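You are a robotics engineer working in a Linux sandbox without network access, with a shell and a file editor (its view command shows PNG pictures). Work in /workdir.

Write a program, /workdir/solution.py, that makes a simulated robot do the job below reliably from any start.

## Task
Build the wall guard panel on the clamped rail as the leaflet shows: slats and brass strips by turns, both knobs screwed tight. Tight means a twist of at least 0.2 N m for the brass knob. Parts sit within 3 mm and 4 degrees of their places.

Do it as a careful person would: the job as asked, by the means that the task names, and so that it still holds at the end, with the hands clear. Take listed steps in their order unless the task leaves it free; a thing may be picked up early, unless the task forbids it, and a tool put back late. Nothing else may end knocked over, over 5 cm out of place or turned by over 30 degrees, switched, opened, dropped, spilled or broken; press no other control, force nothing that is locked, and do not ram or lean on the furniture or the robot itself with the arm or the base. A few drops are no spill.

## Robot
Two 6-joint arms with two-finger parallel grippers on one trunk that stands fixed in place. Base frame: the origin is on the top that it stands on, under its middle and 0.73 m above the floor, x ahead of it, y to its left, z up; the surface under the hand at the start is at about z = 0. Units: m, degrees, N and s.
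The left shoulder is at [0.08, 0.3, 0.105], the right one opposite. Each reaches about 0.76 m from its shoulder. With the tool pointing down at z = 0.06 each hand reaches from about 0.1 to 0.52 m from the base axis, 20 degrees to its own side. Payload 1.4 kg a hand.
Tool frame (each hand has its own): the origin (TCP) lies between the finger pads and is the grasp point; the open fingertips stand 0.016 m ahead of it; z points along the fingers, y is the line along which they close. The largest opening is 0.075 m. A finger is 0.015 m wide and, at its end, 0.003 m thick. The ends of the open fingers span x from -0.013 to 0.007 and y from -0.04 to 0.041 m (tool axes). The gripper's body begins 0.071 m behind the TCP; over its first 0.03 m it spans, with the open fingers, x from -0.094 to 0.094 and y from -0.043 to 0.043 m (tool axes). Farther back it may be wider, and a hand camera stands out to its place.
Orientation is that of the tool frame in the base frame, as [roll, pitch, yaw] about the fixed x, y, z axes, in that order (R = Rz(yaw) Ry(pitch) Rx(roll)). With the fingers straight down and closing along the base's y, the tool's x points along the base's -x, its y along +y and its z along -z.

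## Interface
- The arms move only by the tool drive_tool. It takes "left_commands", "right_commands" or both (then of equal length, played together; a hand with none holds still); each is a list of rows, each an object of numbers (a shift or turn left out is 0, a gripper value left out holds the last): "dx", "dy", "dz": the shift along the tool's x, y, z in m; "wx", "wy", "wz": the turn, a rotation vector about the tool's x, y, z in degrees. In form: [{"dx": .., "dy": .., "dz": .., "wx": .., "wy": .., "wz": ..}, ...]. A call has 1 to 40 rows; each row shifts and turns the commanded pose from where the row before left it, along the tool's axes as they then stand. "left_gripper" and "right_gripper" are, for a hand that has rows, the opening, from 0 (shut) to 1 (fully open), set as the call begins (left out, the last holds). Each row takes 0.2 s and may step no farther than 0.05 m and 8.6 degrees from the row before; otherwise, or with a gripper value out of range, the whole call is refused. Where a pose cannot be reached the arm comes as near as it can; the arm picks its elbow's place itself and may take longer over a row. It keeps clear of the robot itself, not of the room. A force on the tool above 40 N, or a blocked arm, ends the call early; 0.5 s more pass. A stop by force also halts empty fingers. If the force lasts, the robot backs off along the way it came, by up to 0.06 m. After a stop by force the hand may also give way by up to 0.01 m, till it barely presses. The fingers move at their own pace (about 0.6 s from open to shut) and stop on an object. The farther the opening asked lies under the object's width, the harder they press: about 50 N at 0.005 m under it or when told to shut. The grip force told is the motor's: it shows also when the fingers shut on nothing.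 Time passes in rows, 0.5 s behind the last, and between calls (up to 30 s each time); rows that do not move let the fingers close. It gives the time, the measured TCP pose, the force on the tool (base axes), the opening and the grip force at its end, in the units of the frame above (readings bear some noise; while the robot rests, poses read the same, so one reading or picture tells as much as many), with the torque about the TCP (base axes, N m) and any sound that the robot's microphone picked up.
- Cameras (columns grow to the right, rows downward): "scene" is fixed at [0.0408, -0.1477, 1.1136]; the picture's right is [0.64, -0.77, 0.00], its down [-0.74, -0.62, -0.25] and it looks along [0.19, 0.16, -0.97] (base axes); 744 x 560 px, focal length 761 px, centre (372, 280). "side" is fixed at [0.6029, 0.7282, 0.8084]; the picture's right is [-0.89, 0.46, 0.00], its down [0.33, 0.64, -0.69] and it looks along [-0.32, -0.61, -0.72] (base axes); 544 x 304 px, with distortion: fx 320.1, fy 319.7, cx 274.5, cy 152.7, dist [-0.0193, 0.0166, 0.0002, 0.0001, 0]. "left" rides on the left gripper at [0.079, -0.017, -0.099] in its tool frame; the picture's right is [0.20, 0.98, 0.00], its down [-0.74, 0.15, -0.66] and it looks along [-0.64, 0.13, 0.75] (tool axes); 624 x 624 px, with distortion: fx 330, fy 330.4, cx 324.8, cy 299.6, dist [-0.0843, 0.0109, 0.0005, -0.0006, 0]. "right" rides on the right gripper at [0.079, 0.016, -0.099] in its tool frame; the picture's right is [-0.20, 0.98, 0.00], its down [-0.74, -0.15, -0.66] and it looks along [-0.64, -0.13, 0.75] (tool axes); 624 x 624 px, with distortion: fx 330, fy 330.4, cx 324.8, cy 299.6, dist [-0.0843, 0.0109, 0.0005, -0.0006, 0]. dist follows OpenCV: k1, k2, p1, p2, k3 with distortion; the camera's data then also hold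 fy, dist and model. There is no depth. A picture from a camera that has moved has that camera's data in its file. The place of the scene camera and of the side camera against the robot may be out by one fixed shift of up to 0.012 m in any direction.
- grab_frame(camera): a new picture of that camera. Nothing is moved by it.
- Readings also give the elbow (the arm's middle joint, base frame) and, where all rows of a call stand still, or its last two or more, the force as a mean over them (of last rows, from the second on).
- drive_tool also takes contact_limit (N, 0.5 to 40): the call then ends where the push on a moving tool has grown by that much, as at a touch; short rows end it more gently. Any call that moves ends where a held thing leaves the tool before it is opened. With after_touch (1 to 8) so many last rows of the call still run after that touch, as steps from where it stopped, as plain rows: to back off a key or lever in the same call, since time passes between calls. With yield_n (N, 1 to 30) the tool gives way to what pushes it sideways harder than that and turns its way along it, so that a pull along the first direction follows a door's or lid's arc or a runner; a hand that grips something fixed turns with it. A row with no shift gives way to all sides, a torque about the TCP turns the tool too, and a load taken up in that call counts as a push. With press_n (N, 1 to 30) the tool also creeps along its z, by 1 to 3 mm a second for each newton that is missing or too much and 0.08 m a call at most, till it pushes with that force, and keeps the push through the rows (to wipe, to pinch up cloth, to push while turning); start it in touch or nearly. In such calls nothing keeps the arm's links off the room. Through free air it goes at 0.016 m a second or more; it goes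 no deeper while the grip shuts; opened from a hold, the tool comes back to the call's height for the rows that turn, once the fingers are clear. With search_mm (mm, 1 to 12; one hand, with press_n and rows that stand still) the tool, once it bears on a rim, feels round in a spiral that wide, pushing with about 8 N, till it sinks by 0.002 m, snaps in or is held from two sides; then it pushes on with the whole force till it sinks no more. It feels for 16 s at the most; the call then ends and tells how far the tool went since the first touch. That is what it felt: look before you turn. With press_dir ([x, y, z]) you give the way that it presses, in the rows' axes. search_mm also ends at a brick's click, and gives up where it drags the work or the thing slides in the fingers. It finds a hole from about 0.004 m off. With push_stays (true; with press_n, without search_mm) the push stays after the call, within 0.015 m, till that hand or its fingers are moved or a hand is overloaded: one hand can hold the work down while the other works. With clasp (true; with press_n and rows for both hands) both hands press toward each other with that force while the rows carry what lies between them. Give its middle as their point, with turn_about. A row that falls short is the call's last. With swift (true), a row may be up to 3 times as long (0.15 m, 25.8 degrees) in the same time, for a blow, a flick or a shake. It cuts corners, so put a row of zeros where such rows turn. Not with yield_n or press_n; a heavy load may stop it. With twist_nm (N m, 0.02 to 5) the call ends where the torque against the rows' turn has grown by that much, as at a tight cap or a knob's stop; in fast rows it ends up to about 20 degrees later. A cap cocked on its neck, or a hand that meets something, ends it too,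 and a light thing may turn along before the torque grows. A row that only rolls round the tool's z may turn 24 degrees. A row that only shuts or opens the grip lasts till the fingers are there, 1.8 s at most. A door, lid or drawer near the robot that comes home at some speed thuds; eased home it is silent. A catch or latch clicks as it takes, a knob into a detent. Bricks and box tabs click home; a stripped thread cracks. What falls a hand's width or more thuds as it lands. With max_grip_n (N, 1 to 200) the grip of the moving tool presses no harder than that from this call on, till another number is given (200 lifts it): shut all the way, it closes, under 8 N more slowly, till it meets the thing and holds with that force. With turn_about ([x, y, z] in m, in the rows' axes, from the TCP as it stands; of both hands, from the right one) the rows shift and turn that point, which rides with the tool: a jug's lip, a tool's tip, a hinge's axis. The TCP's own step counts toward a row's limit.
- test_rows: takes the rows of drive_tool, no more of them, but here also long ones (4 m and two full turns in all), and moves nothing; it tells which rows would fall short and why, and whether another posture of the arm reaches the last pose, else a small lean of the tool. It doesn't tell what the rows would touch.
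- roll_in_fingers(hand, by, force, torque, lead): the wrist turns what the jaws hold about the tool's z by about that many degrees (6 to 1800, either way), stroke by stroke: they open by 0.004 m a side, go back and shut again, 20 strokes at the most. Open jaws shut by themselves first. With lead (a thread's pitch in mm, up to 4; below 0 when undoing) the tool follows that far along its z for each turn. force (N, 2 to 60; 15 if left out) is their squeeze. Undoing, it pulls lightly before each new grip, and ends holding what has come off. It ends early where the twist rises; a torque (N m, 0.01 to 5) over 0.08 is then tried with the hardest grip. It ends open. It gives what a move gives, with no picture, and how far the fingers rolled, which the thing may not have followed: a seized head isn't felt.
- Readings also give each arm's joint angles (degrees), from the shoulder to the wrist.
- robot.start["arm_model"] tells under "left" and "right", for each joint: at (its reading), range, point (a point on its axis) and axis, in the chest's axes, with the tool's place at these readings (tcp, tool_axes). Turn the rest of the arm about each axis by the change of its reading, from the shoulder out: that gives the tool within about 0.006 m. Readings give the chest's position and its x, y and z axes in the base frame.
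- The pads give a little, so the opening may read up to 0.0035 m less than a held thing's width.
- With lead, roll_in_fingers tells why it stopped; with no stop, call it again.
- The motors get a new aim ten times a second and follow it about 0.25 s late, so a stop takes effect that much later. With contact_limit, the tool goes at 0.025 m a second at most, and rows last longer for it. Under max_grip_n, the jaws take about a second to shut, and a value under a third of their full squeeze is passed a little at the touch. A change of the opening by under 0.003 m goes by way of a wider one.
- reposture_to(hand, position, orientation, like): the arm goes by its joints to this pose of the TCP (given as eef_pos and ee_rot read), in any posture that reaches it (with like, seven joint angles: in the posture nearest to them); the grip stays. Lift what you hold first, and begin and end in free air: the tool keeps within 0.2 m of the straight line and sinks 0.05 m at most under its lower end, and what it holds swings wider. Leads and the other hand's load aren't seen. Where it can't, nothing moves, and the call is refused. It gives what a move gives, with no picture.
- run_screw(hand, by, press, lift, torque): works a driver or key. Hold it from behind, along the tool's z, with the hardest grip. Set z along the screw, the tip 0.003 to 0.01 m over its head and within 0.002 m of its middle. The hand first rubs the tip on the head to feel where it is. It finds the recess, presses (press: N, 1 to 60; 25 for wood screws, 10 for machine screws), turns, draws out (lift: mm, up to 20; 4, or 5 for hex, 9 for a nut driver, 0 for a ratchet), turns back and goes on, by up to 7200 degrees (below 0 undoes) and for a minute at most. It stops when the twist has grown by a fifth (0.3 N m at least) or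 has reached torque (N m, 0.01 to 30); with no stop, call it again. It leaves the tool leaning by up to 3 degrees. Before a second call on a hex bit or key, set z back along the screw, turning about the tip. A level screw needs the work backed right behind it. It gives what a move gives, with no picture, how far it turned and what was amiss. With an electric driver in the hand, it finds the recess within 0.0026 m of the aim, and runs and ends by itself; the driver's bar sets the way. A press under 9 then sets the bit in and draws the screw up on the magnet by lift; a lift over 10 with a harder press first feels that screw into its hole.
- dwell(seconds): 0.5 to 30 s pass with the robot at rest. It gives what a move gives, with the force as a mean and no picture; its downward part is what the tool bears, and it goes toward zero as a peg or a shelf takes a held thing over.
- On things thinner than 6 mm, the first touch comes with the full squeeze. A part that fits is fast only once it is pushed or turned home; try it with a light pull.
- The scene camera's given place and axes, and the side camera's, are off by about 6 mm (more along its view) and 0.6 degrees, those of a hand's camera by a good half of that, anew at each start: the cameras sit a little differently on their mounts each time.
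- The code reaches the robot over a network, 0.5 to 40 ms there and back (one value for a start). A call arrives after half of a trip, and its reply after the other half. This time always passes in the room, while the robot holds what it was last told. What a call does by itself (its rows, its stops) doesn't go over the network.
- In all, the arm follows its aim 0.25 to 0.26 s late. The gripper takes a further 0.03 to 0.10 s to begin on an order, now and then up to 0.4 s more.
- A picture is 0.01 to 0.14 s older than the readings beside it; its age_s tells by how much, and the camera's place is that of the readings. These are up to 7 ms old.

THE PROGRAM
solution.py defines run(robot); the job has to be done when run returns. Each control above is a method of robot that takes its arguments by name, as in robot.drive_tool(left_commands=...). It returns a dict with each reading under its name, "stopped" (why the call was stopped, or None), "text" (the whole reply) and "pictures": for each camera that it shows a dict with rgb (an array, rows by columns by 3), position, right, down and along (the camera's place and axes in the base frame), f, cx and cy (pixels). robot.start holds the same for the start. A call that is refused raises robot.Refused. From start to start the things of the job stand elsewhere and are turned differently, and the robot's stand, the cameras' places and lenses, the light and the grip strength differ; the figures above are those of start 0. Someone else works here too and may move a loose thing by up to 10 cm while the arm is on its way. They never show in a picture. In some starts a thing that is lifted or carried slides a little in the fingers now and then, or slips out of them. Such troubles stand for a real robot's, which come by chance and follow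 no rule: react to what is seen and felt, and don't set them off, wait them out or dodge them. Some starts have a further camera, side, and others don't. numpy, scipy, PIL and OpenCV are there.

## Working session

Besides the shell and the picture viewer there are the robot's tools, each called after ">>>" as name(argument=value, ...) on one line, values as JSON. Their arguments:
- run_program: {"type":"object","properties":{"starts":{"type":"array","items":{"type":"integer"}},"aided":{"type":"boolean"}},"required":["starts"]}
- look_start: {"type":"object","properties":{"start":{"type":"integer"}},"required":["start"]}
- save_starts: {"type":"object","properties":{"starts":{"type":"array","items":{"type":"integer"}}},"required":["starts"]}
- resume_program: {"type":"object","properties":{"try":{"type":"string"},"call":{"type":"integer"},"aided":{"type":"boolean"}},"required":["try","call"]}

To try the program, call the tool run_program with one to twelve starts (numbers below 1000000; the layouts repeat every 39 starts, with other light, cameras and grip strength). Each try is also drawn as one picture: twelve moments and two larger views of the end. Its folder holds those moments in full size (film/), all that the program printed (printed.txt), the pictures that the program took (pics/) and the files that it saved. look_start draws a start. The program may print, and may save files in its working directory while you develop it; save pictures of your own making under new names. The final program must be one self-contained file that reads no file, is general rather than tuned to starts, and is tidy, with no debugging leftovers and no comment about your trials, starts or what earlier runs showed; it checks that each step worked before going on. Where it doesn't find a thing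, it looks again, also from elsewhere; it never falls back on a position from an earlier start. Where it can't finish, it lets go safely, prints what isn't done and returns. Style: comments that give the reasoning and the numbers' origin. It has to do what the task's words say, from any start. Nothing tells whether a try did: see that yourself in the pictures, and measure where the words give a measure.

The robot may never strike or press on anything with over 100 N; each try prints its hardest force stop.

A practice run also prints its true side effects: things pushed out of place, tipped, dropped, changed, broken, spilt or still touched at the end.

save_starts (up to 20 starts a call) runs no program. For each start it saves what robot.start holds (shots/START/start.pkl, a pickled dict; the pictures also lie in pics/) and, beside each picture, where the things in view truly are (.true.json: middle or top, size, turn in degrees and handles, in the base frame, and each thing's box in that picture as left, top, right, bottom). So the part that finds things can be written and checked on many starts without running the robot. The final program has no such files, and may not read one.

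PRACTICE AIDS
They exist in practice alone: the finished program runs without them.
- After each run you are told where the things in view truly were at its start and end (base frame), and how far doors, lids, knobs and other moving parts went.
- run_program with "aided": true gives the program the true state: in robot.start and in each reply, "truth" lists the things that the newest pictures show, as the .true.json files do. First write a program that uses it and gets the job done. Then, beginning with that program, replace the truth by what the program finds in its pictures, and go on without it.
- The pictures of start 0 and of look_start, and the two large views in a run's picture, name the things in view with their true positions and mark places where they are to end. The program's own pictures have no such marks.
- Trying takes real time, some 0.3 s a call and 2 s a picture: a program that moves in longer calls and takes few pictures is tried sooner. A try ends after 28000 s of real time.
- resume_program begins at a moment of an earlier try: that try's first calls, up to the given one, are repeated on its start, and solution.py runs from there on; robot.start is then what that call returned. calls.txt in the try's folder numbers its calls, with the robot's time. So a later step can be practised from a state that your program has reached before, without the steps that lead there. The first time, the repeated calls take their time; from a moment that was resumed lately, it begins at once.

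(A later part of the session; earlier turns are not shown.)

```bash
cd /workdir; cat src/50_space.py src/55_plan.py
```

```text
# ----------------------------------------------------------------------------------- free space

FAR = 0.03      # gaps wider than this are all the same


def gaps_around(balls, bodies, others=()):
    """How far each of the balls is from the nearest of the bodies and of the other balls."""
    flat = balls.reshape(-1, 4)
    gaps = np.full(len(flat), FAR)
    low, high = ((flat[:, :3] + side * (flat[:, 3:] + FAR)).T.copy() for side in (-1, 1))
    lowest, highest = low.min(1, initial=9), high.max(1, initial=-9)

    def near(corners):
        start, end = corners.min(0), corners.max(0)
        if (start > highest).any() or (end < lowest).any():
            return ()
        i = np.nonzero((low[2] < end[2]) & (low[1] < end[1]) & (high[1] > start[1]))[0]
        return i[(low[0, i] < end[0]) & (high[0, i] > start[0]) & (high[2, i] > start[2])]

    for body in bodies:
        for box, corners in zip(body.kind.boxes, apply(body.T, body.kind.box_corners)):
            if len(i := near(corners)):
                local = (flat[i, :3] - body.T[:3, 3]) @ body.T[:3, :3]
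                gaps[i] = np.minimum(gaps[i], body.kind.distance(local, box) - flat[i, 3])
    for first in range(0, len(others), 19):
        some = others[first:first + 19]
        if len(i := near(np.r_[some[:, :3] - some[:, 3:], some[:, :3] + some[:, 3:]])):
            gaps[i] = np.minimum(gaps[i], (cdist(flat[i, :3], some[:, :3]) - some[:, 3]).min(1) - flat[i, 3])
    return gaps.reshape(balls.shape[:-1])


class Space:
    """What one arm has to keep clear of: these bodies and balls, and the robot's own fixed parts."""

    def __init__(self, arm, bodies, balls=np.zeros((0, 4))):
        self.arm, self.bodies, self.balls = arm, bodies, balls

    def clearance(self, q, opening, carried=np.zeros((0, 4))):
        """The least gap around the arm and the balls that it carries (in the tool's frame), in each posture.
        The fingers may come closer to things than the rest, whose shape is known less well."""
        balls, tool = self.arm.balls(q, opening), self.arm.tool(q)
        balls[..., :ARM_COUNT, 3] += 3 * MM
        balls[..., ARM_COUNT + FINGER_COUNT:, 3] += 3 * MM
        balls = np.concatenate([balls, carry(tool, carried)], -2)
        hand, upper = balls[..., ARM_COUNT::2, :], balls[..., :len(ARM_BALLS[0]):2, :]
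        own = norm(hand[..., None, :3] - upper[..., None, :, :3]) - hand[..., 3:] - upper[..., None, :, 3]
        # The robot keeps its own berth from where it believes the arm to be.
        believed = self.arm.balls(self.arm.believed(q)[0], opening) + [0, 0, 0, 3 * MM]
        return np.min([gaps_around(balls, self.bodies + [MAST], self.balls).min(-1), own.min((-1, -2)) - 6 * MM,
                       gaps_around(believed[..., :WRIST_ON, :], [], self.balls).min(-1),
                       gaps_around(believed[..., WRIST_ON:, :], STANDS + [MAST], self.balls).min(-1),
                       gaps_around(carry(tool, carried), STANDS).min(-1, initial=FAR)], 0)

    def way(self, goal, opening, carried=np.zeros((0, 4))):
        """Postures to pass on the way to the goal, with as wide a berth as can be had; None if there is no way."""
        ends = np.array([self.arm.q, goal])
        tips, gaps = self.arm.tool(ends)[:, :3, 3], self.clearance(ends, opening, carried)
        cramped = min(self.arm.leeway(ends).min() - DEG, 0)
        for berth, tries in ((25 * MM, 60), (14 * MM, 150), (7 * MM, 400)):
            def free(a, b):
                # No point of the arm moves more than about 10 mm from one check to the next.
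                q = np.linspace(a, b, int(np.abs(b - a) @ [0.5, 0.45, 0.4, 0.25, 0.2, 0.15] / 0.012) + 2)
                # Near the two ends, the berth need be no wider than it is there.
                away = norm(self.arm.tool(q)[:, None, :3, 3] - tips)
                needed = np.minimum(berth, (gaps - 1.5 * MM + 6 * berth * away).min(1))
                return self.arm.leeway(q).min() > cramped and all(
                    (self.clearance(q[some], opening, carried) > needed[some]).all()
                    for some in (slice(len(q) % 6 // 2, None, 6), slice(None)))

            way = connect(*ends, free, tries)
            if way is not None:
                return (self.tighten(way, free) if len(carried) and len(way) > 2 else way)[1:]
        return None

    def tighten(self, way, free):
        """Makes the way shorter and lower: a part that slips out should not fall far, nor on other things."""
        def exposure(*postures):
            tips = self.arm.tool(np.concatenate([np.linspace(a, b, 8) for a, b in zip(postures, postures[1:])]))[:, :3, 3]
            return norm(np.diff(tips, axis=0)) @ (tips[1:, 2] + tips[:-1, 2] + 0.1)

        way.insert(-1, (way[-2] + way[-1]) / 2)
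        for k in RANDOM.integers(1, len(way) - 1, 100):
            before, here, after = way[k - 1:k + 2]
            straight = before + RANDOM.uniform(0.1, 0.9) * (after - before)
            new = here + (straight - here) * RANDOM.uniform(0, 0.8) * (RANDOM.random(6) < 0.7) + RANDOM.normal(0, 3 * DEG, 6)
            if exposure(before, new, after) < 0.99 * exposure(before, here, after) and free(before, new) and free(new, after):
                way[k] = new
        return shortened(way, free)


def random_postures(count):
    """Postures with the hand somewhere over the bench."""
    return RANDOM.uniform(np.array([-110, -65, 32, -70, -80, -112]) * DEG, np.array([110, 70, 150, 84, 80, 112]) * DEG,
                          (count, 6))


def connect(start, goal, free, tries):
    """Grows trees of free straight moves from both ends until they meet (RRT-Connect), then cuts corners."""
    if free(start, goal):
        return [start, goal]
    trees = [[start]], [[goal]]         # each branch is the whole way from its root
    for k in range(tries):
        near, far = trees[k % 2], trees[1 - k % 2]
        toward = random_postures(1)[0]
        if k % 4 < 2:                   # most ways lead up and over
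            toward = 0.25 * toward + 0.75 * np.r_[near[0][0][0], np.array([-30, 85, 60]) * DEG, near[0][0][4:]]
        branch = min(near, key=lambda way: norm(way[-1] - toward))
        step = branch[-1] + (toward - branch[-1]) * min(1, RANDOM.uniform(10, 50) * DEG / norm(toward - branch[-1]))
        if not free(branch[-1], step):
            continue
        near.append(branch + [step])
        other = min(far, key=lambda way: norm(way[-1] - step))
        if free(step, other[-1]):
            return shortened(near[-1] + other[::-1] if k % 2 == 0 else other + near[-1][::-1], free)
    return None


def shortened(way, free):
    """The way without the postures that it can do without."""
    kept = [0]
    while kept[-1] < len(way) - 1:
        kept.append(next(j for j in range(len(way) - 1, kept[-1], -1) if j == kept[-1] + 1 or free(way[kept[-1]], way[j])))
    return [way[j] for j in kept]


# ------------------------------------------------------------------------------ grasps and routes

ROD, ROD_TOP, FOOT, STILE_TOP, RAIL_TOP = 0.128, 0.2035, 0.023, 0.175, 0.193
GROOVE = 0.115                          # from the rail's middle to the bottom of a groove
PAD = grid(np.linspace(-9, 7, 5), [0], np.linspace(-9, 15, 9)) * MM      # points on a pad, in the tool's frame
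NARROWEST = 1.2 * MM                    # gaps for the fingers; the arms hit their aim to about 0.7 mm
HALF_TURNS = [np.eye(4)] + [spin(axis, np.pi) for axis in 'xyz']


class Grasps:
    """All ways to take a kind of part across two of its faces: the tool's poses in the part's frame, the
    width between the pads, and a cost that grows as the hold gets weaker."""

    def __init__(self, kind, along, depths, weight):
        long = 2 if kind is KNOB else kind.half.argmax()
        axis, sides = np.eye(3)[long], np.delete(np.eye(3), long, 0)
        angle, lean, place, depth = grid(np.arange(0, 360, 15 if kind is KNOB else 90) * DEG,
                                         np.arange(0, 360, 5) * DEG, np.array(along) * MM, np.array(depths) * MM).T
        y = np.c_[np.cos(angle), np.sin(angle)] @ sides
        z = np.cos(lean)[:, None] * np.cross(axis, y) + np.sin(lean)[:, None] * axis
        # Depth is how far the fingertips, 16 mm ahead of the grasp point, pass the part's axis.
        self.poses = pose(np.stack([np.cross(y, z), y, z], -1), np.outer(place, axis)) @ shift(MM, 0, depth - 0.016)
        self.directions = np.arange(len(y)) // (len(along) * len(depths))
        self.widths = np.full(len(y), 2 * kind.half[0]) if kind is KNOB else 2 * np.abs(y) @ kind.half
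        pads = apply(self.poses, PAD)
        if kind is KNOB:                # the pads touch it along a line, below its dome
            touching = 3 * ((norm(pads[..., :2]) < 3 * MM) & (np.abs(pads[..., 2] + 3 * MM) < 7 * MM)).mean(1)
        else:
            touching = (np.abs(pads) < kind.half).all(-1).mean(1)
        self.costs = 3 * (1 - np.minimum(touching, 0.7)) + weight * np.abs(place) + np.where(touching < 0.18, np.inf, 0)


# The farther from its middle a part is held, the more its weight twists it in the fingers; brass is heavy.
GRASPS = {STILE: Grasps(STILE, range(-60, 61, 15), (8, 12, 16), 12),
          SLAT: Grasps(SLAT, range(-80, 81, 8), (1, 3, 5, 7), 12),
          STRIP: Grasps(STRIP, range(-72, 73, 6), (-1.5, 0, 1.5, 3.5, 6), 40),
          RAIL: Grasps(RAIL, range(-70, 71, 10), (3, 5, 7), 20),
          KNOB: Grasps(KNOB, (-6, -4, -2, 0), (3, 6), 0)}


class Route:
    """How a part is put down: its poses from the first, in free air, to the last, where it rests. Marks are the
    points of it that have to hit a hole, and gates the numbers of the poses at which one after the other is in.
    It may be let go at any of the last few (slack) poses."""

    def __init__(self, poses, marks=((0, 0, 0),), gates=(), slack=1, builds=True):
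        self.poses, self.marks = np.array(poses), np.array(marks, float)
        self.gates, self.slack, self.builds = gates, slack, builds

    def miss(self, T, number):
        """How far each mark of a part at T is from where that pose of the route puts it."""
        return apply(T, self.marks) - apply(self.poses[number], self.marks)

    def guides(self, T):
        """Whether a part at T is past the last gate, so that it can only go straight up or down."""
        return bool(self.builds and norm(self.miss(T, -1)[:, :2]).max() < 5 * MM and norm(offset(T, self.poses[-1])[:3]) < 15 * DEG
                    and self.miss(T, self.gates[-1])[:, 2].max() < 6 * MM)

    def seats(self, T):
        """Whether it is in its place, with some room to the 3 mm and 4 degrees that are asked for."""
        change = offset(T, self.poses[-1])
        return norm(change[3:]) < 2.8 * MM and norm(change[:3]) < 4 * DEG and self.miss(T, -1)[:, 2].max() < 2.5 * MM


def stile_routes(jig, side):
    """Straight down the rod, the groove facing inward; a stile is the same either way up."""
    over_rod = jig.T @ shift(0, side * ROD) @ spin('z', -side * np.pi / 2) @ shift(3 * MM, 0, STILE.half[2])
    heights = np.r_[ROD_TOP + 8 * MM, np.linspace(ROD_TOP - 12 * MM, FOOT, 5)]
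    return [Route(over_rod @ shift(z=heights) @ flip, apply(flip, np.array([[-3 * MM, 0, -STILE.half[2]]])), [1])
            for flip in HALF_TURNS[:2]]


# Where the hand cannot go all the way down, a bar slides the rest. It would take 78 mm of slant to leave a groove.
SLIDES = np.array([48, 40, 32, 24, 18, 13, 9, 6, 3, 0]) * MM


def bar_routes(jig, kind, height, side):
    """A bar is only 2 mm shorter than the grooves are apart. So one end goes in first, with the bar 4.5 mm short
    of that groove's bottom; it is then pushed up to the bottom, which gives the other end all of the play."""
    def end_at(short, z, slope):
        return (jig.T @ shift(0, side * (GROOVE - short), z) @ spin('z', side * np.pi / 2) @ spin('y', slope)
                @ shift(-kind.half[0], 0, kind.half[2]))

    inside = max(STILE_TOP - 8 * MM, height + 8 * MM)       # in the flare, with room for a finger below the bar
    entry = [end_at(4.5 * MM, STILE_TOP + 5 * MM, 3 * DEG), end_at(4.5 * MM, inside, 3 * DEG),
             end_at(-0.5 * MM, inside, 3 * DEG), end_at(0, inside, 0)]
    lifts = np.r_[np.linspace(inside - height, SLIDES[0], 3)[:-1], SLIDES].clip(0, inside - height)
    poses = np.array(entry + [end_at(MM, height + lift, 0) for lift in lifts])
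    ends = np.array([[1, 0, -1], [-1, 0, -1]]) * kind.half
    return [Route(poses @ flip, apply(flip, ends), [3], len(SLIDES)) for flip in HALF_TURNS]


def rail_routes(jig, side):
    """One hole after the other: the first rod then holds its end while the second hole is lined up."""
    def hole_at(z, slope):
        return (jig.T @ shift(0, side * ROD, z) @ spin('z', side * np.pi / 2) @ spin('y', slope)
                @ shift(-ROD, 0, RAIL.half[2]))

    poses = np.array([hole_at(ROD_TOP + 6 * MM, 3 * DEG), hole_at(ROD_TOP - 8 * MM, 3 * DEG),
                      hole_at(ROD_TOP - 9 * MM, 0), hole_at(STILE_TOP, 0)])
    holes = np.array([[ROD, 0, -RAIL.half[2]], [-ROD, 0, -RAIL.half[2]]])
    return [Route(poses @ flip, apply(flip, holes), [1, 2]) for flip in HALF_TURNS]


class KnobRoute(Route):
    """Onto the rod's tip, and through a first clockwise stroke in which the thread takes."""

    def __init__(self, on_tip):
        poses = on_tip @ shift(z=np.array([6, 0, 0, 0]) * MM) @ spin('z', np.array([0, 0, -45, -90]) * DEG)
        super().__init__(poses, [[0, 0, -KNOB.half[2]]], [1])

    def guides(self, T):
        """Whether the knob is on the rod, however far it is turned."""
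        miss = self.miss(T, -1)[0]
        return norm(miss[:2]) < 3 * MM and -0.015 < miss[2] < 3 * MM and T[2, 2] > np.cos(10 * DEG)

    seats = guides


def knob_routes(jig, side):
    return [KnobRoute(jig.T @ shift(0, side * ROD, ROD_TOP + KNOB.half[2]) @ spin('z', turn)) for turn in np.arange(0, 360, 15) * DEG]


def pick_poses(T):
    """The tool on its way in, at the part, and lifted."""
    return np.stack([T @ shift(z=-0.045), T @ shift(z=-0.02), T, shift(z=0.02) @ T, shift(z=0.045) @ T], -3)


class Plan:
    """One arm takes one part with one grasp along one route, and lets go at the route's pose number last."""

    def __init__(self, cost, arm, part, index, spare, route, last):
        self.cost, self.arm, self.part, self.index, self.route, self.last = cost, arm, part, index, route, last
        self.grasp, self.width = GRASPS[part.kind].poses[index], GRASPS[part.kind].widths[index]
        self.opening = self.width + 2 * spare

    def postures(self):
        return self.arm.solve(np.r_[pick_poses(self.part.T @ self.grasp), self.route.poses[:self.last + 1] @ self.grasp])


def squeeze(gap):
    """Cost of a narrow gap."""
    return np.where(gap > NARROWEST, 2 * np.maximum(1 - gap / (5 * MM), 0) ** 2 + 0.5 * np.maximum(1 - gap / 0.015, 0), np.inf)


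class Planner:
    """What it costs one arm to handle one kind of part. Grasps are given by their numbers. Costs that come
    from the joints are quick to work out, those from the gaps around the arm are slow."""

    SPARES = np.array([8, 4]) * MM      # how far each open finger stands off the part

    def __init__(self, space, part):
        self.space, self.arm, self.kind, self.grasps = space, space.arm, part.kind, GRASPS[part.kind]
        # A grasp that went wrong, and those like it, are tried again only for want of others.
        self.costs = self.grasps.costs + sum(4 * np.exp(-(norm(offset(self.grasps.poses, grasp)[:, :3]) / (25 * DEG)) ** 2)
                                             for arm, grasp in part.mishaps if arm is self.arm)
        self.firm = np.nonzero(np.isfinite(self.costs))[0]
        self.corners = np.r_[HAND_BALLS[[0, 4, 5, 9]], self.arm.hand(np.eye(4), 0)[-1:]]
        self.on_table = self.firm[self.above_table(rests(part)[:, None] @ self.grasps.poses[self.firm]).any(0)]

    def strain(self, tools):
        """Cost of passing these poses near a joint's end, where little is left for corrections."""
        room = self.arm.leeway(self.arm.solve(tools)).min(-1)
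        return np.where(room > 2.5 * DEG, 2 * np.maximum(1 - room / (12 * DEG), 0) ** 2, np.inf)

    def above_table(self, tools):
        """Whether the hand comes from above or from the side, and keeps off the table."""
        outer = np.r_[self.corners + [0, 0, 0, 3 * MM], FINGER_BALLS[FINGER_BALLS[:, 2] > 0] * [1, 0, 1, 1]]
        heights = tools[..., 2, :3] @ outer[:, :3].T + tools[..., 2, 3:] - outer[:, 3]
        return (tools[..., 2, 2] < 0.1) & (heights > NARROWEST).all(-1)

    def pick_strain(self, T, some):
        """Strain of taking the part from T, or of setting it down there."""
        tools = T @ self.grasps.poses[some]
        possible = self.above_table(tools)
        possible[possible] = self.arm.leeway(self.arm.solve(tools[possible])) > 0
        costs = np.full(possible.shape, np.inf)
        costs[possible] = self.strain(pick_poses(tools[possible]))
        return costs

    def pick_squeeze(self, T, some):
        """Cost of the gaps there, for each of the spares."""
        q, widths = self.arm.solve(pick_poses(T @ self.grasps.poses[some])), self.grasps.widths[some, None]
        return np.stack([0.7 * k + squeeze(self.space.clearance(q, widths + 2 * spare).min(1))
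                         for k, spare in enumerate(self.SPARES)], 1)

    def route_strain(self, routes, some):
        """Strain along each of the routes (rows), as far as the hand has to go."""
        costs = np.full((len(routes), len(some)), np.inf)
        loose = [body for body in self.space.bodies if body.kind in KIT and not body.built]
        for row, route in zip(costs, routes):
            if gaps_around(carry(route.poses, ball_chain(self.kind)), loose).min() > 0:
                near = np.nonzero(self.arm.leeway(self.arm.solve(route.poses[0] @ self.grasps.poses[some])) > 0)[0]
                tools = route.poses[:len(route.poses) - route.slack + 1] @ self.grasps.poses[some[near], None]
                clear = gaps_around(carry(tools, self.corners), self.space.bodies).min((1, 2), initial=1) > 4 * MM
                row[near[clear]] = self.strain(tools[clear])
        return costs

    def route_squeeze(self, routes, some):
        """Cost of the gaps and of the part's slide, for each place to let go at; one route for each grasp."""
        poses = np.array([route.poses for route in routes])
        q = self.arm.solve(poses @ self.grasps.poses[some, None])
        gaps = np.where(self.arm.leeway(q) > 2.5 * DEG, self.space.clearance(q, self.grasps.widths[some, None] + 3 * MM), 0)
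        slides = poses[..., 2, 3] - poses[:, -1:, 2, 3]
        return (squeeze(np.minimum.accumulate(gaps, 1)) + 100 * slides)[:, -routes[0].slack:]

    def plan(self, part, routes, bound):
        """The cheapest plan to bring the part along one of the routes, if one is below the bound."""
        taking = self.costs[self.firm] + self.pick_strain(part.T, self.firm)
        usable, best = self.firm[taking < bound], None
        quick = taking[taking < bound] + self.route_strain(routes, usable)
        order = np.argsort(quick, None)[:3000]
        picking = np.full((len(usable), len(self.SPARES)), np.nan)
        # From the cheapest on, until the rest cannot win.
        for first in range(0, len(order), 50):
            numbers, some = np.unravel_index(order[first:first + 50], quick.shape)
            if quick[numbers[0], some[0]] >= bound:
                break
            new = np.unique(some[np.isnan(picking[some, 0])])
            picking[new] = self.pick_squeeze(part.T, usable[new])
            costs = quick[numbers, some] + picking[some].min(1)
            costs, some, numbers = (a[costs < bound] for a in (costs, some, numbers))
            if len(costs):
                totals = costs[:, None] + self.route_squeeze([routes[k] for k in numbers], usable[some])
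                if totals.min() < bound:
                    bound, (i, j) = totals.min(), np.unravel_index(totals.argmin(), totals.shape)
                    route = routes[numbers[i]]
                    best = Plan(bound, self.arm, part, usable[some[i]], self.SPARES[picking[some[i]].argmin()],
                                route, len(route.poses) - route.slack + j)
        return best

    def assort(self, some, costs):
        """(self, grasps, costs) for a few hundred of the usable grasps: the best from each direction in turn."""
        some, costs = some[np.isfinite(costs)], costs[np.isfinite(costs)]
        direction = self.grasps.directions[some]
        order = np.lexsort([costs + RANDOM.exponential(0.3, len(some)), direction])
        rank = np.arange(len(order)) - np.searchsorted(direction[order], direction[order])
        chosen = order[np.argsort(rank, kind='stable')[:400]]
        return self, some[chosen], costs[chosen]

    def takers(self, T):
        """Grasps that take the part from T and can set it down on the table."""
        some = self.on_table
        costs = self.costs[some] + self.pick_strain(T, some)
        for few in batches(np.nonzero(np.isfinite(costs))[0]):
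            costs[few] += self.pick_squeeze(T, some[few]).min(1)
        return self.assort(some, costs)

    def placers(self, routes):
        """Grasps that can take the part from the table, and bring it along one of the routes."""
        some = self.on_table
        costs = self.grasps.costs[some] + self.route_strain(routes, some)
        numbers, costs = costs.argmin(0), costs.min(0)
        for few in batches(np.nonzero(np.isfinite(costs))[0]):
            costs[few] += self.route_squeeze([routes[k] for k in numbers[few]], some[few]).min(1)
        return self.assort(some, costs)

    def holders(self):
        """Grasps that can take the part from the table."""
        return self.assort(self.on_table, self.grasps.costs[self.on_table])


def rests(part):
    """The ways in which the part can rest on the table. A knob is laid on its side only to turn it over."""
    on_side = list(spin('y', 90 * DEG) @ spin('z', np.arange(4) * 90 * DEG))
    turns = {STILE: HALF_TURNS[:2] + on_side, RAIL: HALF_TURNS[:2], KNOB: on_side if part.T[2, 2] < -0.7 else HALF_TURNS[:1]}
    return np.array([shift(z=-apply(turn, part.kind.box_corners[0])[:, 2].min()) @ turn
                     for turn in turns.get(part.kind, spin('x', np.arange(4) * 90 * DEG))])


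def free_places(space, part, jig):
    """Poses in which the part can rest on the bare table, well apart from everything."""
    x, y, turn = RANDOM.uniform([0.1, jig.T[1, 3] - 0.42, 0], [jig.T[0, 3] + 0.1, jig.T[1, 3] + 0.42, 2 * np.pi], (40000, 3)).T
    poses = shift(x, y) @ spin('z', turn) @ RANDOM.choice(rests(part), len(x))
    others = [body for body in space.bodies if body.kind is not TABLE]
    gaps = gaps_around(carry(poses, ball_chain(part.kind)), others + STANDS + [MAST]).min(1)
    return poses[gaps > 0.012][:1500]


def staging_plan(part, jig, takers, placers, bound):
    """The cheapest plan to set the part down at a place from which it can be taken better. Takers and placers
    are, for either leg, (planner, grasps, costs) of each arm; the plan's cost is that of both legs."""
    places = free_places(placers[0][0].space, part, jig)
    legs = [[(planner, some, costs + np.concatenate([planner.pick_strain(few[:, None], some) for few in batches(places)]))
             for planner, some, costs in leg] for leg in (takers, placers)]
    quick, best = sum(np.min([costs.min(1, initial=np.inf) for _, _, costs in leg], 0) for leg in legs), None
    for k in np.argsort(quick)[:150]:
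        if quick[k] >= bound:
            break
        winners = []
        for leg in legs:
            options = [(np.inf, None, None)]
            for planner, some, costs in leg:
                top = np.argsort(costs[k])[:min(12, np.isfinite(costs[k]).sum())]
                options += zip(costs[k, top] + planner.pick_squeeze(places[k], some[top]).min(1), [planner] * 12, some[top])
            winners.append(min(options, key=lambda option: option[0]))
        (first, planner, index), (second, _, _) = winners
        if first + second < bound:
            bound, spare = first + second, planner.SPARES[planner.pick_squeeze(part.T, [index]).argmin()]
            best = Plan(bound, planner.arm, part, index, spare, Route(shift(z=[0.04, 0.005, 0]) @ places[k], builds=False), 2)
    return best
```

```bash
cd /workdir; cat src/60_bench.py src/65_choose.py
```

```text
# ------------------------------------------------------------------------- looking and travelling

# Postures (degrees, for the left arm) that keep the whole arm above the tallest thing on the bench, even
# with 9 degrees of error in the wrist. The survey turns every joint widely, as the calibration needs.
LIFTED, PARKED = (0, 18, 58, 80, 0, 0), (0, -36, 92, 76, 0, 0)
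SURVEY = [(-21, -41, 101, 81, 11, -19), (-15, -45, 109, 80, 23, -79), (10, -30, 83, 78, 1, -105),
          (8, -18, 71, 79, -8, -95), (-4, 29, 58, 78, 51, -89), (-48, 10, 65, 81, 11, -94),
          (-43, -10, 89, 70, -39, -90), (-6, -14, 110, 14, 56, 110), (-47, -5, 84, 81, -22, 93),
          (-41, -11, 104, 82, -56, 107), (-24, -33, 115, 74, -52, 63)]
ON_TABLE = spread([1e-5, 1e-5, 3 * DEG], [0.02, 0.02, 1e-5])      # doubt about the clamped rail's pose


def sightlines(eyes, points):
    """What a look from each eye tells about each point: the inverse covariance of its position. Across
    the line of sight it is good to about 0.4 mm and a pixel, along it not at all."""
    lines = points - eyes[..., None, :]
    error = 0.4 * MM + norm(lines) / 330
    return (np.eye(3) - unit(lines)[..., None] * unit(lines)[..., None, :]) / error[..., None, None] ** 2


class Bench:
    """The robot and what it knows of the things before it."""

    def __init__(self, robot):
        self.robot = robot
        self.arms = [Arm(robot, name) for name in ('left', 'right')]
        self.fixed = [Camera(name, picture) for name, picture in robot.start['pictures'].items()
                      if name not in ('left', 'right')]
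        self.jig, self.furniture, self.parts = None, [], []

    def other(self, arm):
        return self.arms[arm is self.arms[0]]

    def visible(self):
        return [self.jig] + self.parts

    def loose(self, kind=None):
        return [part for part in self.parts if kind in (None, part.kind) and not part.built]

    def missing(self):
        """How many parts of which kinds have no known place."""
        counts = {kind: count - sum(part.kind is kind for part in self.parts) for kind, count in KIT.items()}
        return {kind: count for kind, count in counts.items() if count > 0}

    def obstacles(self, but=None):
        return [body for body in self.visible() + self.furniture if body is not but]

    def space(self, arm, but=None):
        other = self.other(arm)
        held = [] if other.load is None else [carry(other.tool() @ other.hold, ball_chain(other.load.kind))]
        return Space(arm, self.obstacles(but or arm.load), np.concatenate([other.berth()] + held))

    def picture(self, camera):
        picture = self.robot.grab_frame(camera=camera.name)['pictures'][camera.name]
        for arm in self.arms:
            if arm.camera is camera:
                arm.angles = camera.angles(camera_pose(picture))
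        view = View(camera, picture)
        view.readings = [(arm.angles, arm.opening) for arm in self.arms]
        self.mask(view)
        return view

    def mask(self, view):
        arms = [arm.balls(arm.posture(angles), opening)[SEEN_BY_ITSELF if arm.camera is view.camera else slice(None)]
                for arm, (angles, opening) in zip(self.arms, view.readings)]
        view.hide(np.concatenate([MAST_BALLS] + arms))

    def survey(self):
        """Pictures of the whole bench from all cameras. The arms begin and end parked."""
        views = [self.picture(camera) for camera in self.fixed]
        for arm in self.arms:
            for posture in map(arm.mirror, SURVEY + [PARKED]):
                if self.jig is None:
                    with suppress(Setback):     # a wrist whose zero is far off may meet its stop
                        arm.follow([posture], 0.25)
                    arm.read(self.robot.dwell(seconds=2))       # how long it drifts is not known yet
                elif arm.leeway(posture[None]) > 0 and self.space(arm).clearance(posture, arm.opening) > 0.01:
                    with suppress(NoWay):
                        self.travel(arm, posture)
                views.append(self.picture(arm.camera))
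        return views

    def find_rail(self):
        """Surveys the bench until the clamped rail is found. Returns the views, aligned with it. The fixed
        cameras are the best known ones at first; only if they mislead do the hands' pictures get a say."""
        for count in (len(self.fixed), None, None):
            views = self.survey()
            jig = find_jig(views[:count])
            for camera in self.fixed + [arm.camera for arm in self.arms]:
                aim_roughly([view for view in views if view.camera is camera], jig)
            align(views, {jig: ON_TABLE}, [jig], (10, 6))
            note('rail', float(agreement(views, jig, [jig])), jig.detail)
            if agreement(views, jig, [jig]) > 0.6:
                self.jig = jig
                return views
        raise Setback('the clamped rail is not found')

    def calibrate(self, views):
        """Learns from aligned views; that also tells better where the arms are in them."""
        learn(views)
        for view in views:
            self.mask(view)

    def begin(self):
        """Finds the rail, the errors of arms and cameras, and the parts."""
        for arm in self.arms:
            with suppress(Setback):
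                arm.follow([arm.mirror(LIFTED), arm.mirror(PARKED)], 0.2)
            arm.relax()
        views = self.find_rail()
        jig = self.jig
        self.calibrate(views)
        align(views, {jig: ON_TABLE}, [jig], (5, 3))
        self.calibrate(views)
        self.furnish()
        self.search(views)
        # With the parts as further landmarks, the calibration gets its final form.
        for reaches in ((5, 3), (3,)):
            left_over = align(views, {part: part.doubt(2 * MM, 2 * MM) for part in self.parts}, self.visible(), reaches, [jig])
            learn(views, left_over if len(reaches) == 1 else None)

    def furnish(self):
        """The leaflet leans back from a line 115 mm behind the rail."""
        T = self.jig.T
        self.furniture = [Body(TABLE, T), Body(ROOM, T), Body(LEAFLET, T @ shift(0.115) @ spin('y', 35 * DEG))]

    def placed(self, views):
        """The views, aligned with all that is known."""
        if views:
            align(views, {}, self.visible(), (5, 3), self.visible())
        return views

    def look_again(self, hints=()):
        """Surveys the bench anew, and searches for the parts that are no longer where they were."""
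        self.park_both()
        views = self.placed(self.survey())
        gone = [part for part in self.loose() if not settle(views, part, self.visible(), [part.T])]
        note('again', *[(part.kind.name, part.detail) for part in gone], '|', *[part.detail for part in self.loose()])
        self.parts = [part for part in self.parts if part not in gone]
        self.search(views, list(hints) + gone)

    def search(self, views, hints=()):
        """Looks for the missing parts, first at the hinted places. While that leaves some, it takes more pictures."""
        for looks_left in (2, 1, 0):
            for hint in hints:
                part = Body(hint.kind, hint.T)
                if part.kind in self.missing() and settle(views, part, self.visible() + [part], [part.T]):
                    self.parts.append(part)
            found, doubtful = find_parts(views, self.jig, self.visible(), self.missing()) if self.missing() else ([], [])
            self.parts += found
            note('found', len(self.parts), *[(p.kind.name, (p.T[:3, 3] * 1000).round().tolist(), p.all, p.detail) for p in found], len(doubtful))
            if not self.missing() or not looks_left:
                return
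            spots = apply(self.jig.T, RANDOM.uniform([-0.3, -0.42, 0.01], [0.12, 0.42, 0.01], (12, 3)))
            for body in doubtful + [hint for hint in hints if hint.kind in self.missing()]:
                spots = np.r_[spots, apply(body.T, body.kind.corners)]
            views += self.placed(self.look_closer(spots))

    def look_closer(self, spots):
        """Some pictures of these spots from new directions. The hands stay above any part that is not known."""
        views = []
        for arm in self.arms:
            known = np.eye(3) / 0.01 ** 2
            for _ in range(3):
                try:
                    self.go_to_any(arm, self.vantages(arm, spots, known, floor=0.17))
                except NoWay:
                    break
                views.append(view := self.picture(arm.camera))
                known = known + sightlines(view.T[:3, 3], spots) * view.shows(apply(inv(view.T), spots))[1][:, None, None]
            self.park(arm)
        return views

    def park(self, arm):
        """Draws the arm back and up; where something is in the way of that, to some place near it."""
        postures = arm.mirror(PARKED) + np.r_[np.zeros((1, 6)), RANDOM.normal(0, 12 * DEG, (200, 6))]
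        self.go_to_any(arm, postures[(arm.leeway(postures) > 0) & (arm.tool(postures)[:, 2, 3] > 0.28)
                                     & (self.space(arm).clearance(postures, arm.opening) > 0.015)])

    def park_both(self):
        """The first arm may have to wait until the second is out of its way."""
        for arm in self.arms + self.arms[:1]:
            with suppress(NoWay):
                self.park(arm)

    def travel(self, arm, goal):
        """Takes the arm, with its load, around all things to this posture."""
        carried = np.zeros((0, 4)) if arm.load is None else carry(arm.hold, ball_chain(arm.load.kind))
        way = self.space(arm).way(goal, arm.opening, carried)
        if way is None:
            raise NoWay(f'the {arm.name} arm finds no free way')
        for posture in way:
            arm.follow([posture], 0.22 if arm.load is None else 0.15, creep=MM if posture is way[-1] else 3 * MM)
        if arm.load is not None:
            arm.load.T = arm.tool() @ arm.hold

    def vantages(self, arm, points, known, busy=np.zeros((0, 4)), screens=np.zeros((0, 4)), floor=0.0):
        """Postures from which the arm's camera adds most to what is known (inverse covariances) of these points,
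        the best first. The arm keeps off the busy balls and its fingertips above the floor; the screens are
        balls that hide things."""
        view = arm.camera.blank_view(arm.hand(np.eye(4), arm.opening)[:-10])
        seat = arm.camera.true_seat(arm.camera.errors)
        q = random_postures(12000)
        q = np.r_[[arm.q], np.clip(arm.q + RANDOM.normal(0, 12 * DEG, (500, 6)), q.min(0), q.max(0)), q]
        eyes = arm.tool(q) @ seat
        seen = apply(inv(eyes), points)
        shown = view.shows(seen)[1] & (norm(seen) > 0.09) & (norm(seen[..., :2]) < 0.8 * seen[..., 2])
        useful = shown.any(1) & (eyes[:, 2, 3] > floor + 0.08) & (arm.tool(q)[:, 2, 3] > floor + 0.03)
        useful[useful] = arm.leeway(q[useful]) > 3 * DEG
        q, eyes, shown = q[useful], eyes[useful, :3, 3], shown[useful]

        def worth():
            gain = np.linalg.slogdet(known + sightlines(eyes, points) * shown[..., None, None])[1] - np.linalg.slogdet(known)[1]
            return np.sqrt(np.maximum(gain, 0)).mean(1) * (1 - 0.03 * norm(q - arm.q))

        best = np.argsort(-worth())[:400]
        space = self.space(arm)
        best = best[Space(arm, space.bodies, np.r_[space.balls, busy]).clearance(q[best], arm.opening) > 0.02][:120]
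        q, eyes, shown = q[best], eyes[best], shown[best]
        lines = eyes[:, None] - points
        steps = np.linspace(0.025, norm(lines), 25)[..., None]
        rays = np.concatenate([points + steps * unit(lines), np.full_like(steps, 2 * MM)], -1)
        shown &= gaps_around(rays, self.obstacles(self.other(arm).load), screens).min(0) > 0
        return q[np.argsort(-worth())]

    def go_to_any(self, arm, postures):
        """Travels to the first of the postures that there is a way to."""
        for posture in postures[:4]:
            with suppress(NoWay):
                if np.abs(posture - arm.q).max() > 0.5 * DEG:
                    self.travel(arm, posture)
                return
        raise NoWay(f'the {arm.name} arm finds no free way')

    def go_past_other(self, arm, postures):
        """The same; if need be, the other arm steps aside meanwhile."""
        try:
            self.go_to_any(arm, postures)
        except NoWay:
            other, post = self.other(arm), self.other(arm).q
            self.park(other)
            self.go_to_any(arm, postures)
            if self.space(other).clearance(post, other.opening) > 0.01:
                with suppress(NoWay):
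                    self.travel(other, post)

    def measure(self, part, doubt, views):
        """Aligns the part with these pictures, and searches more widely unless they agree with it well.
        Returns whether they show it; if not, its pose stays as it was."""
        bodies, start = self.visible(), part.T

        def fit(T):
            part.T = T
            align(views, {part: doubt}, bodies, (12, 7, 4, 3), [body for body in bodies if body is not part])
            return agreement(views, part, bodies)

        edges = [Edges(view, [part], bodies) for view in views]
        share, near = fit(start), [thing.T for thing in [part] + views]
        if share < 0.84:
            change = climb(lambda draws, blur: sum(e.likeness(nudge(start, draws) @ inv(start), blur) for e in edges),
                           9 * doubt, np.geomspace(9, 2.5, 10), 400)
            # The wider the search, the better a chance match can get.
            wide = fit(nudge(start, change)) - 0.07
            note('wide', float(share), float(wide), part.detail, offset(part.T, start))
            if wide < share:
                for thing, T in zip([part] + views, near):
                    thing.T = T
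            share = max(share, wide)
        if share < 0.66:
            part.T = start
        return share >= 0.66


# ------------------------------------------------------------------------------ choosing a move

class Tactics(Bench):
    """Decides which part goes where next, by which arm."""

    def planners(self, part, bodies=None):
        return [Planner(Space(arm, bodies or self.obstacles(part)), part) for arm in self.arms]

    def pinned(self, part):
        """Whether another loose part lies on it."""
        middle = apply(part.T, ball_chain(part.kind)[:, :3])
        above = np.concatenate([middle + [0, 0, part.kind.half.min() + lift] for lift in (0.005, 0.015, 0.03)])
        return any(other.distance(above).min() < 0 for other in self.loose() if other is not part)

    def put_aside(self, part, bound=25.0):
        """A plan to set the part down where it is in nobody's way, even with the panel finished."""
        later = self.planners(part, self.obstacles(part) + [Body(PANEL, self.jig.T)])
        return staging_plan(part, self.jig, [planner.takers(part.T) for planner in self.planners(part)],
                            [planner.holders() for planner in later], bound)

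    def rescue(self):
        """A plan to move a part away that the growing panel would hem in, or None."""
        panel = Body(PANEL, self.jig.T)
        for part in self.loose():
            if part.kind is not STILE and not part.staged and panel.distance(apply(part.T, ball_chain(part.kind)[:, :3])).min() < 0.09:
                later = self.planners(part, [self.jig, panel] + self.furniture + [k for k in self.loose(KNOB) if k is not part])
                if min(planner.takers(part.T)[2].min(initial=np.inf) for planner in later) > 5.5 and not self.pinned(part):
                    if plan := self.put_aside(part):
                        return plan
        return None

    def choose(self, kind, routes):
        """The best next move towards putting a part of this kind in, on one of routes(arm), or None."""
        parts, best = [part for part in self.loose(kind) if not self.pinned(part)], None
        # One that hangs in its guides comes first, and can only go on as it is turned.
        for part in self.loose(kind):
            for planner in self.planners(part):
                if ways := [route for route in routes(planner.arm) if route.guides(part.T)]:
                    parts, best = [part], planner.plan(part, ways, best.cost if best else 25.0) or best
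        if best:
            return best
        # Anything else that lies on the work has to leave it first.
        for part in self.loose():
            if Body(PANEL, self.jig.T).distance(apply(part.T, ball_chain(part.kind)[:, :3])).min() < 5 * MM and not self.pinned(part):
                if part.kind is not kind:
                    return self.put_aside(part)
                parts = [part]
        for part in parts:
            for planner in self.planners(part):
                best = planner.plan(part, routes(planner.arm), best.cost if best else 14.0) or best
        # Handling a part twice has its own risks, so it has to save something.
        if parts and (best is None or best.cost > 9 and not best.part.staged):
            bound = best.cost - 1 if best else 25.0
            placers = [Planner(Space(arm, [body for body in self.obstacles() if body not in parts]), parts[0]).placers(routes(arm))
                       for arm in self.arms]
            for part in parts:
                planners = self.planners(part)
                plan = staging_plan(part, self.jig, [planner.takers(part.T) for planner in planners],
                                    [(planner, *found[1:]) for planner, found in zip(planners, placers)], bound)
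                best, bound = (plan, plan.cost) if plan else (best, bound)
        return best or self.clear_way(kind, routes)

    def clear_way(self, kind, routes):
        """A plan to put aside the loose part that is nearest to the wanted ones or to their place, or None."""
        needed = np.concatenate([apply(T, ball_chain(kind)[:, :3]) for T in
                                 [part.T for part in self.loose(kind)] + [routes(self.arms[0])[0].poses[-1]]])
        others = [part for part in self.loose() if part.kind is not kind and not part.staged and not self.pinned(part)]
        for part in sorted(others, key=lambda part: part.distance(needed).min())[:4]:
            if plan := self.put_aside(part):
                return plan
        return None
```

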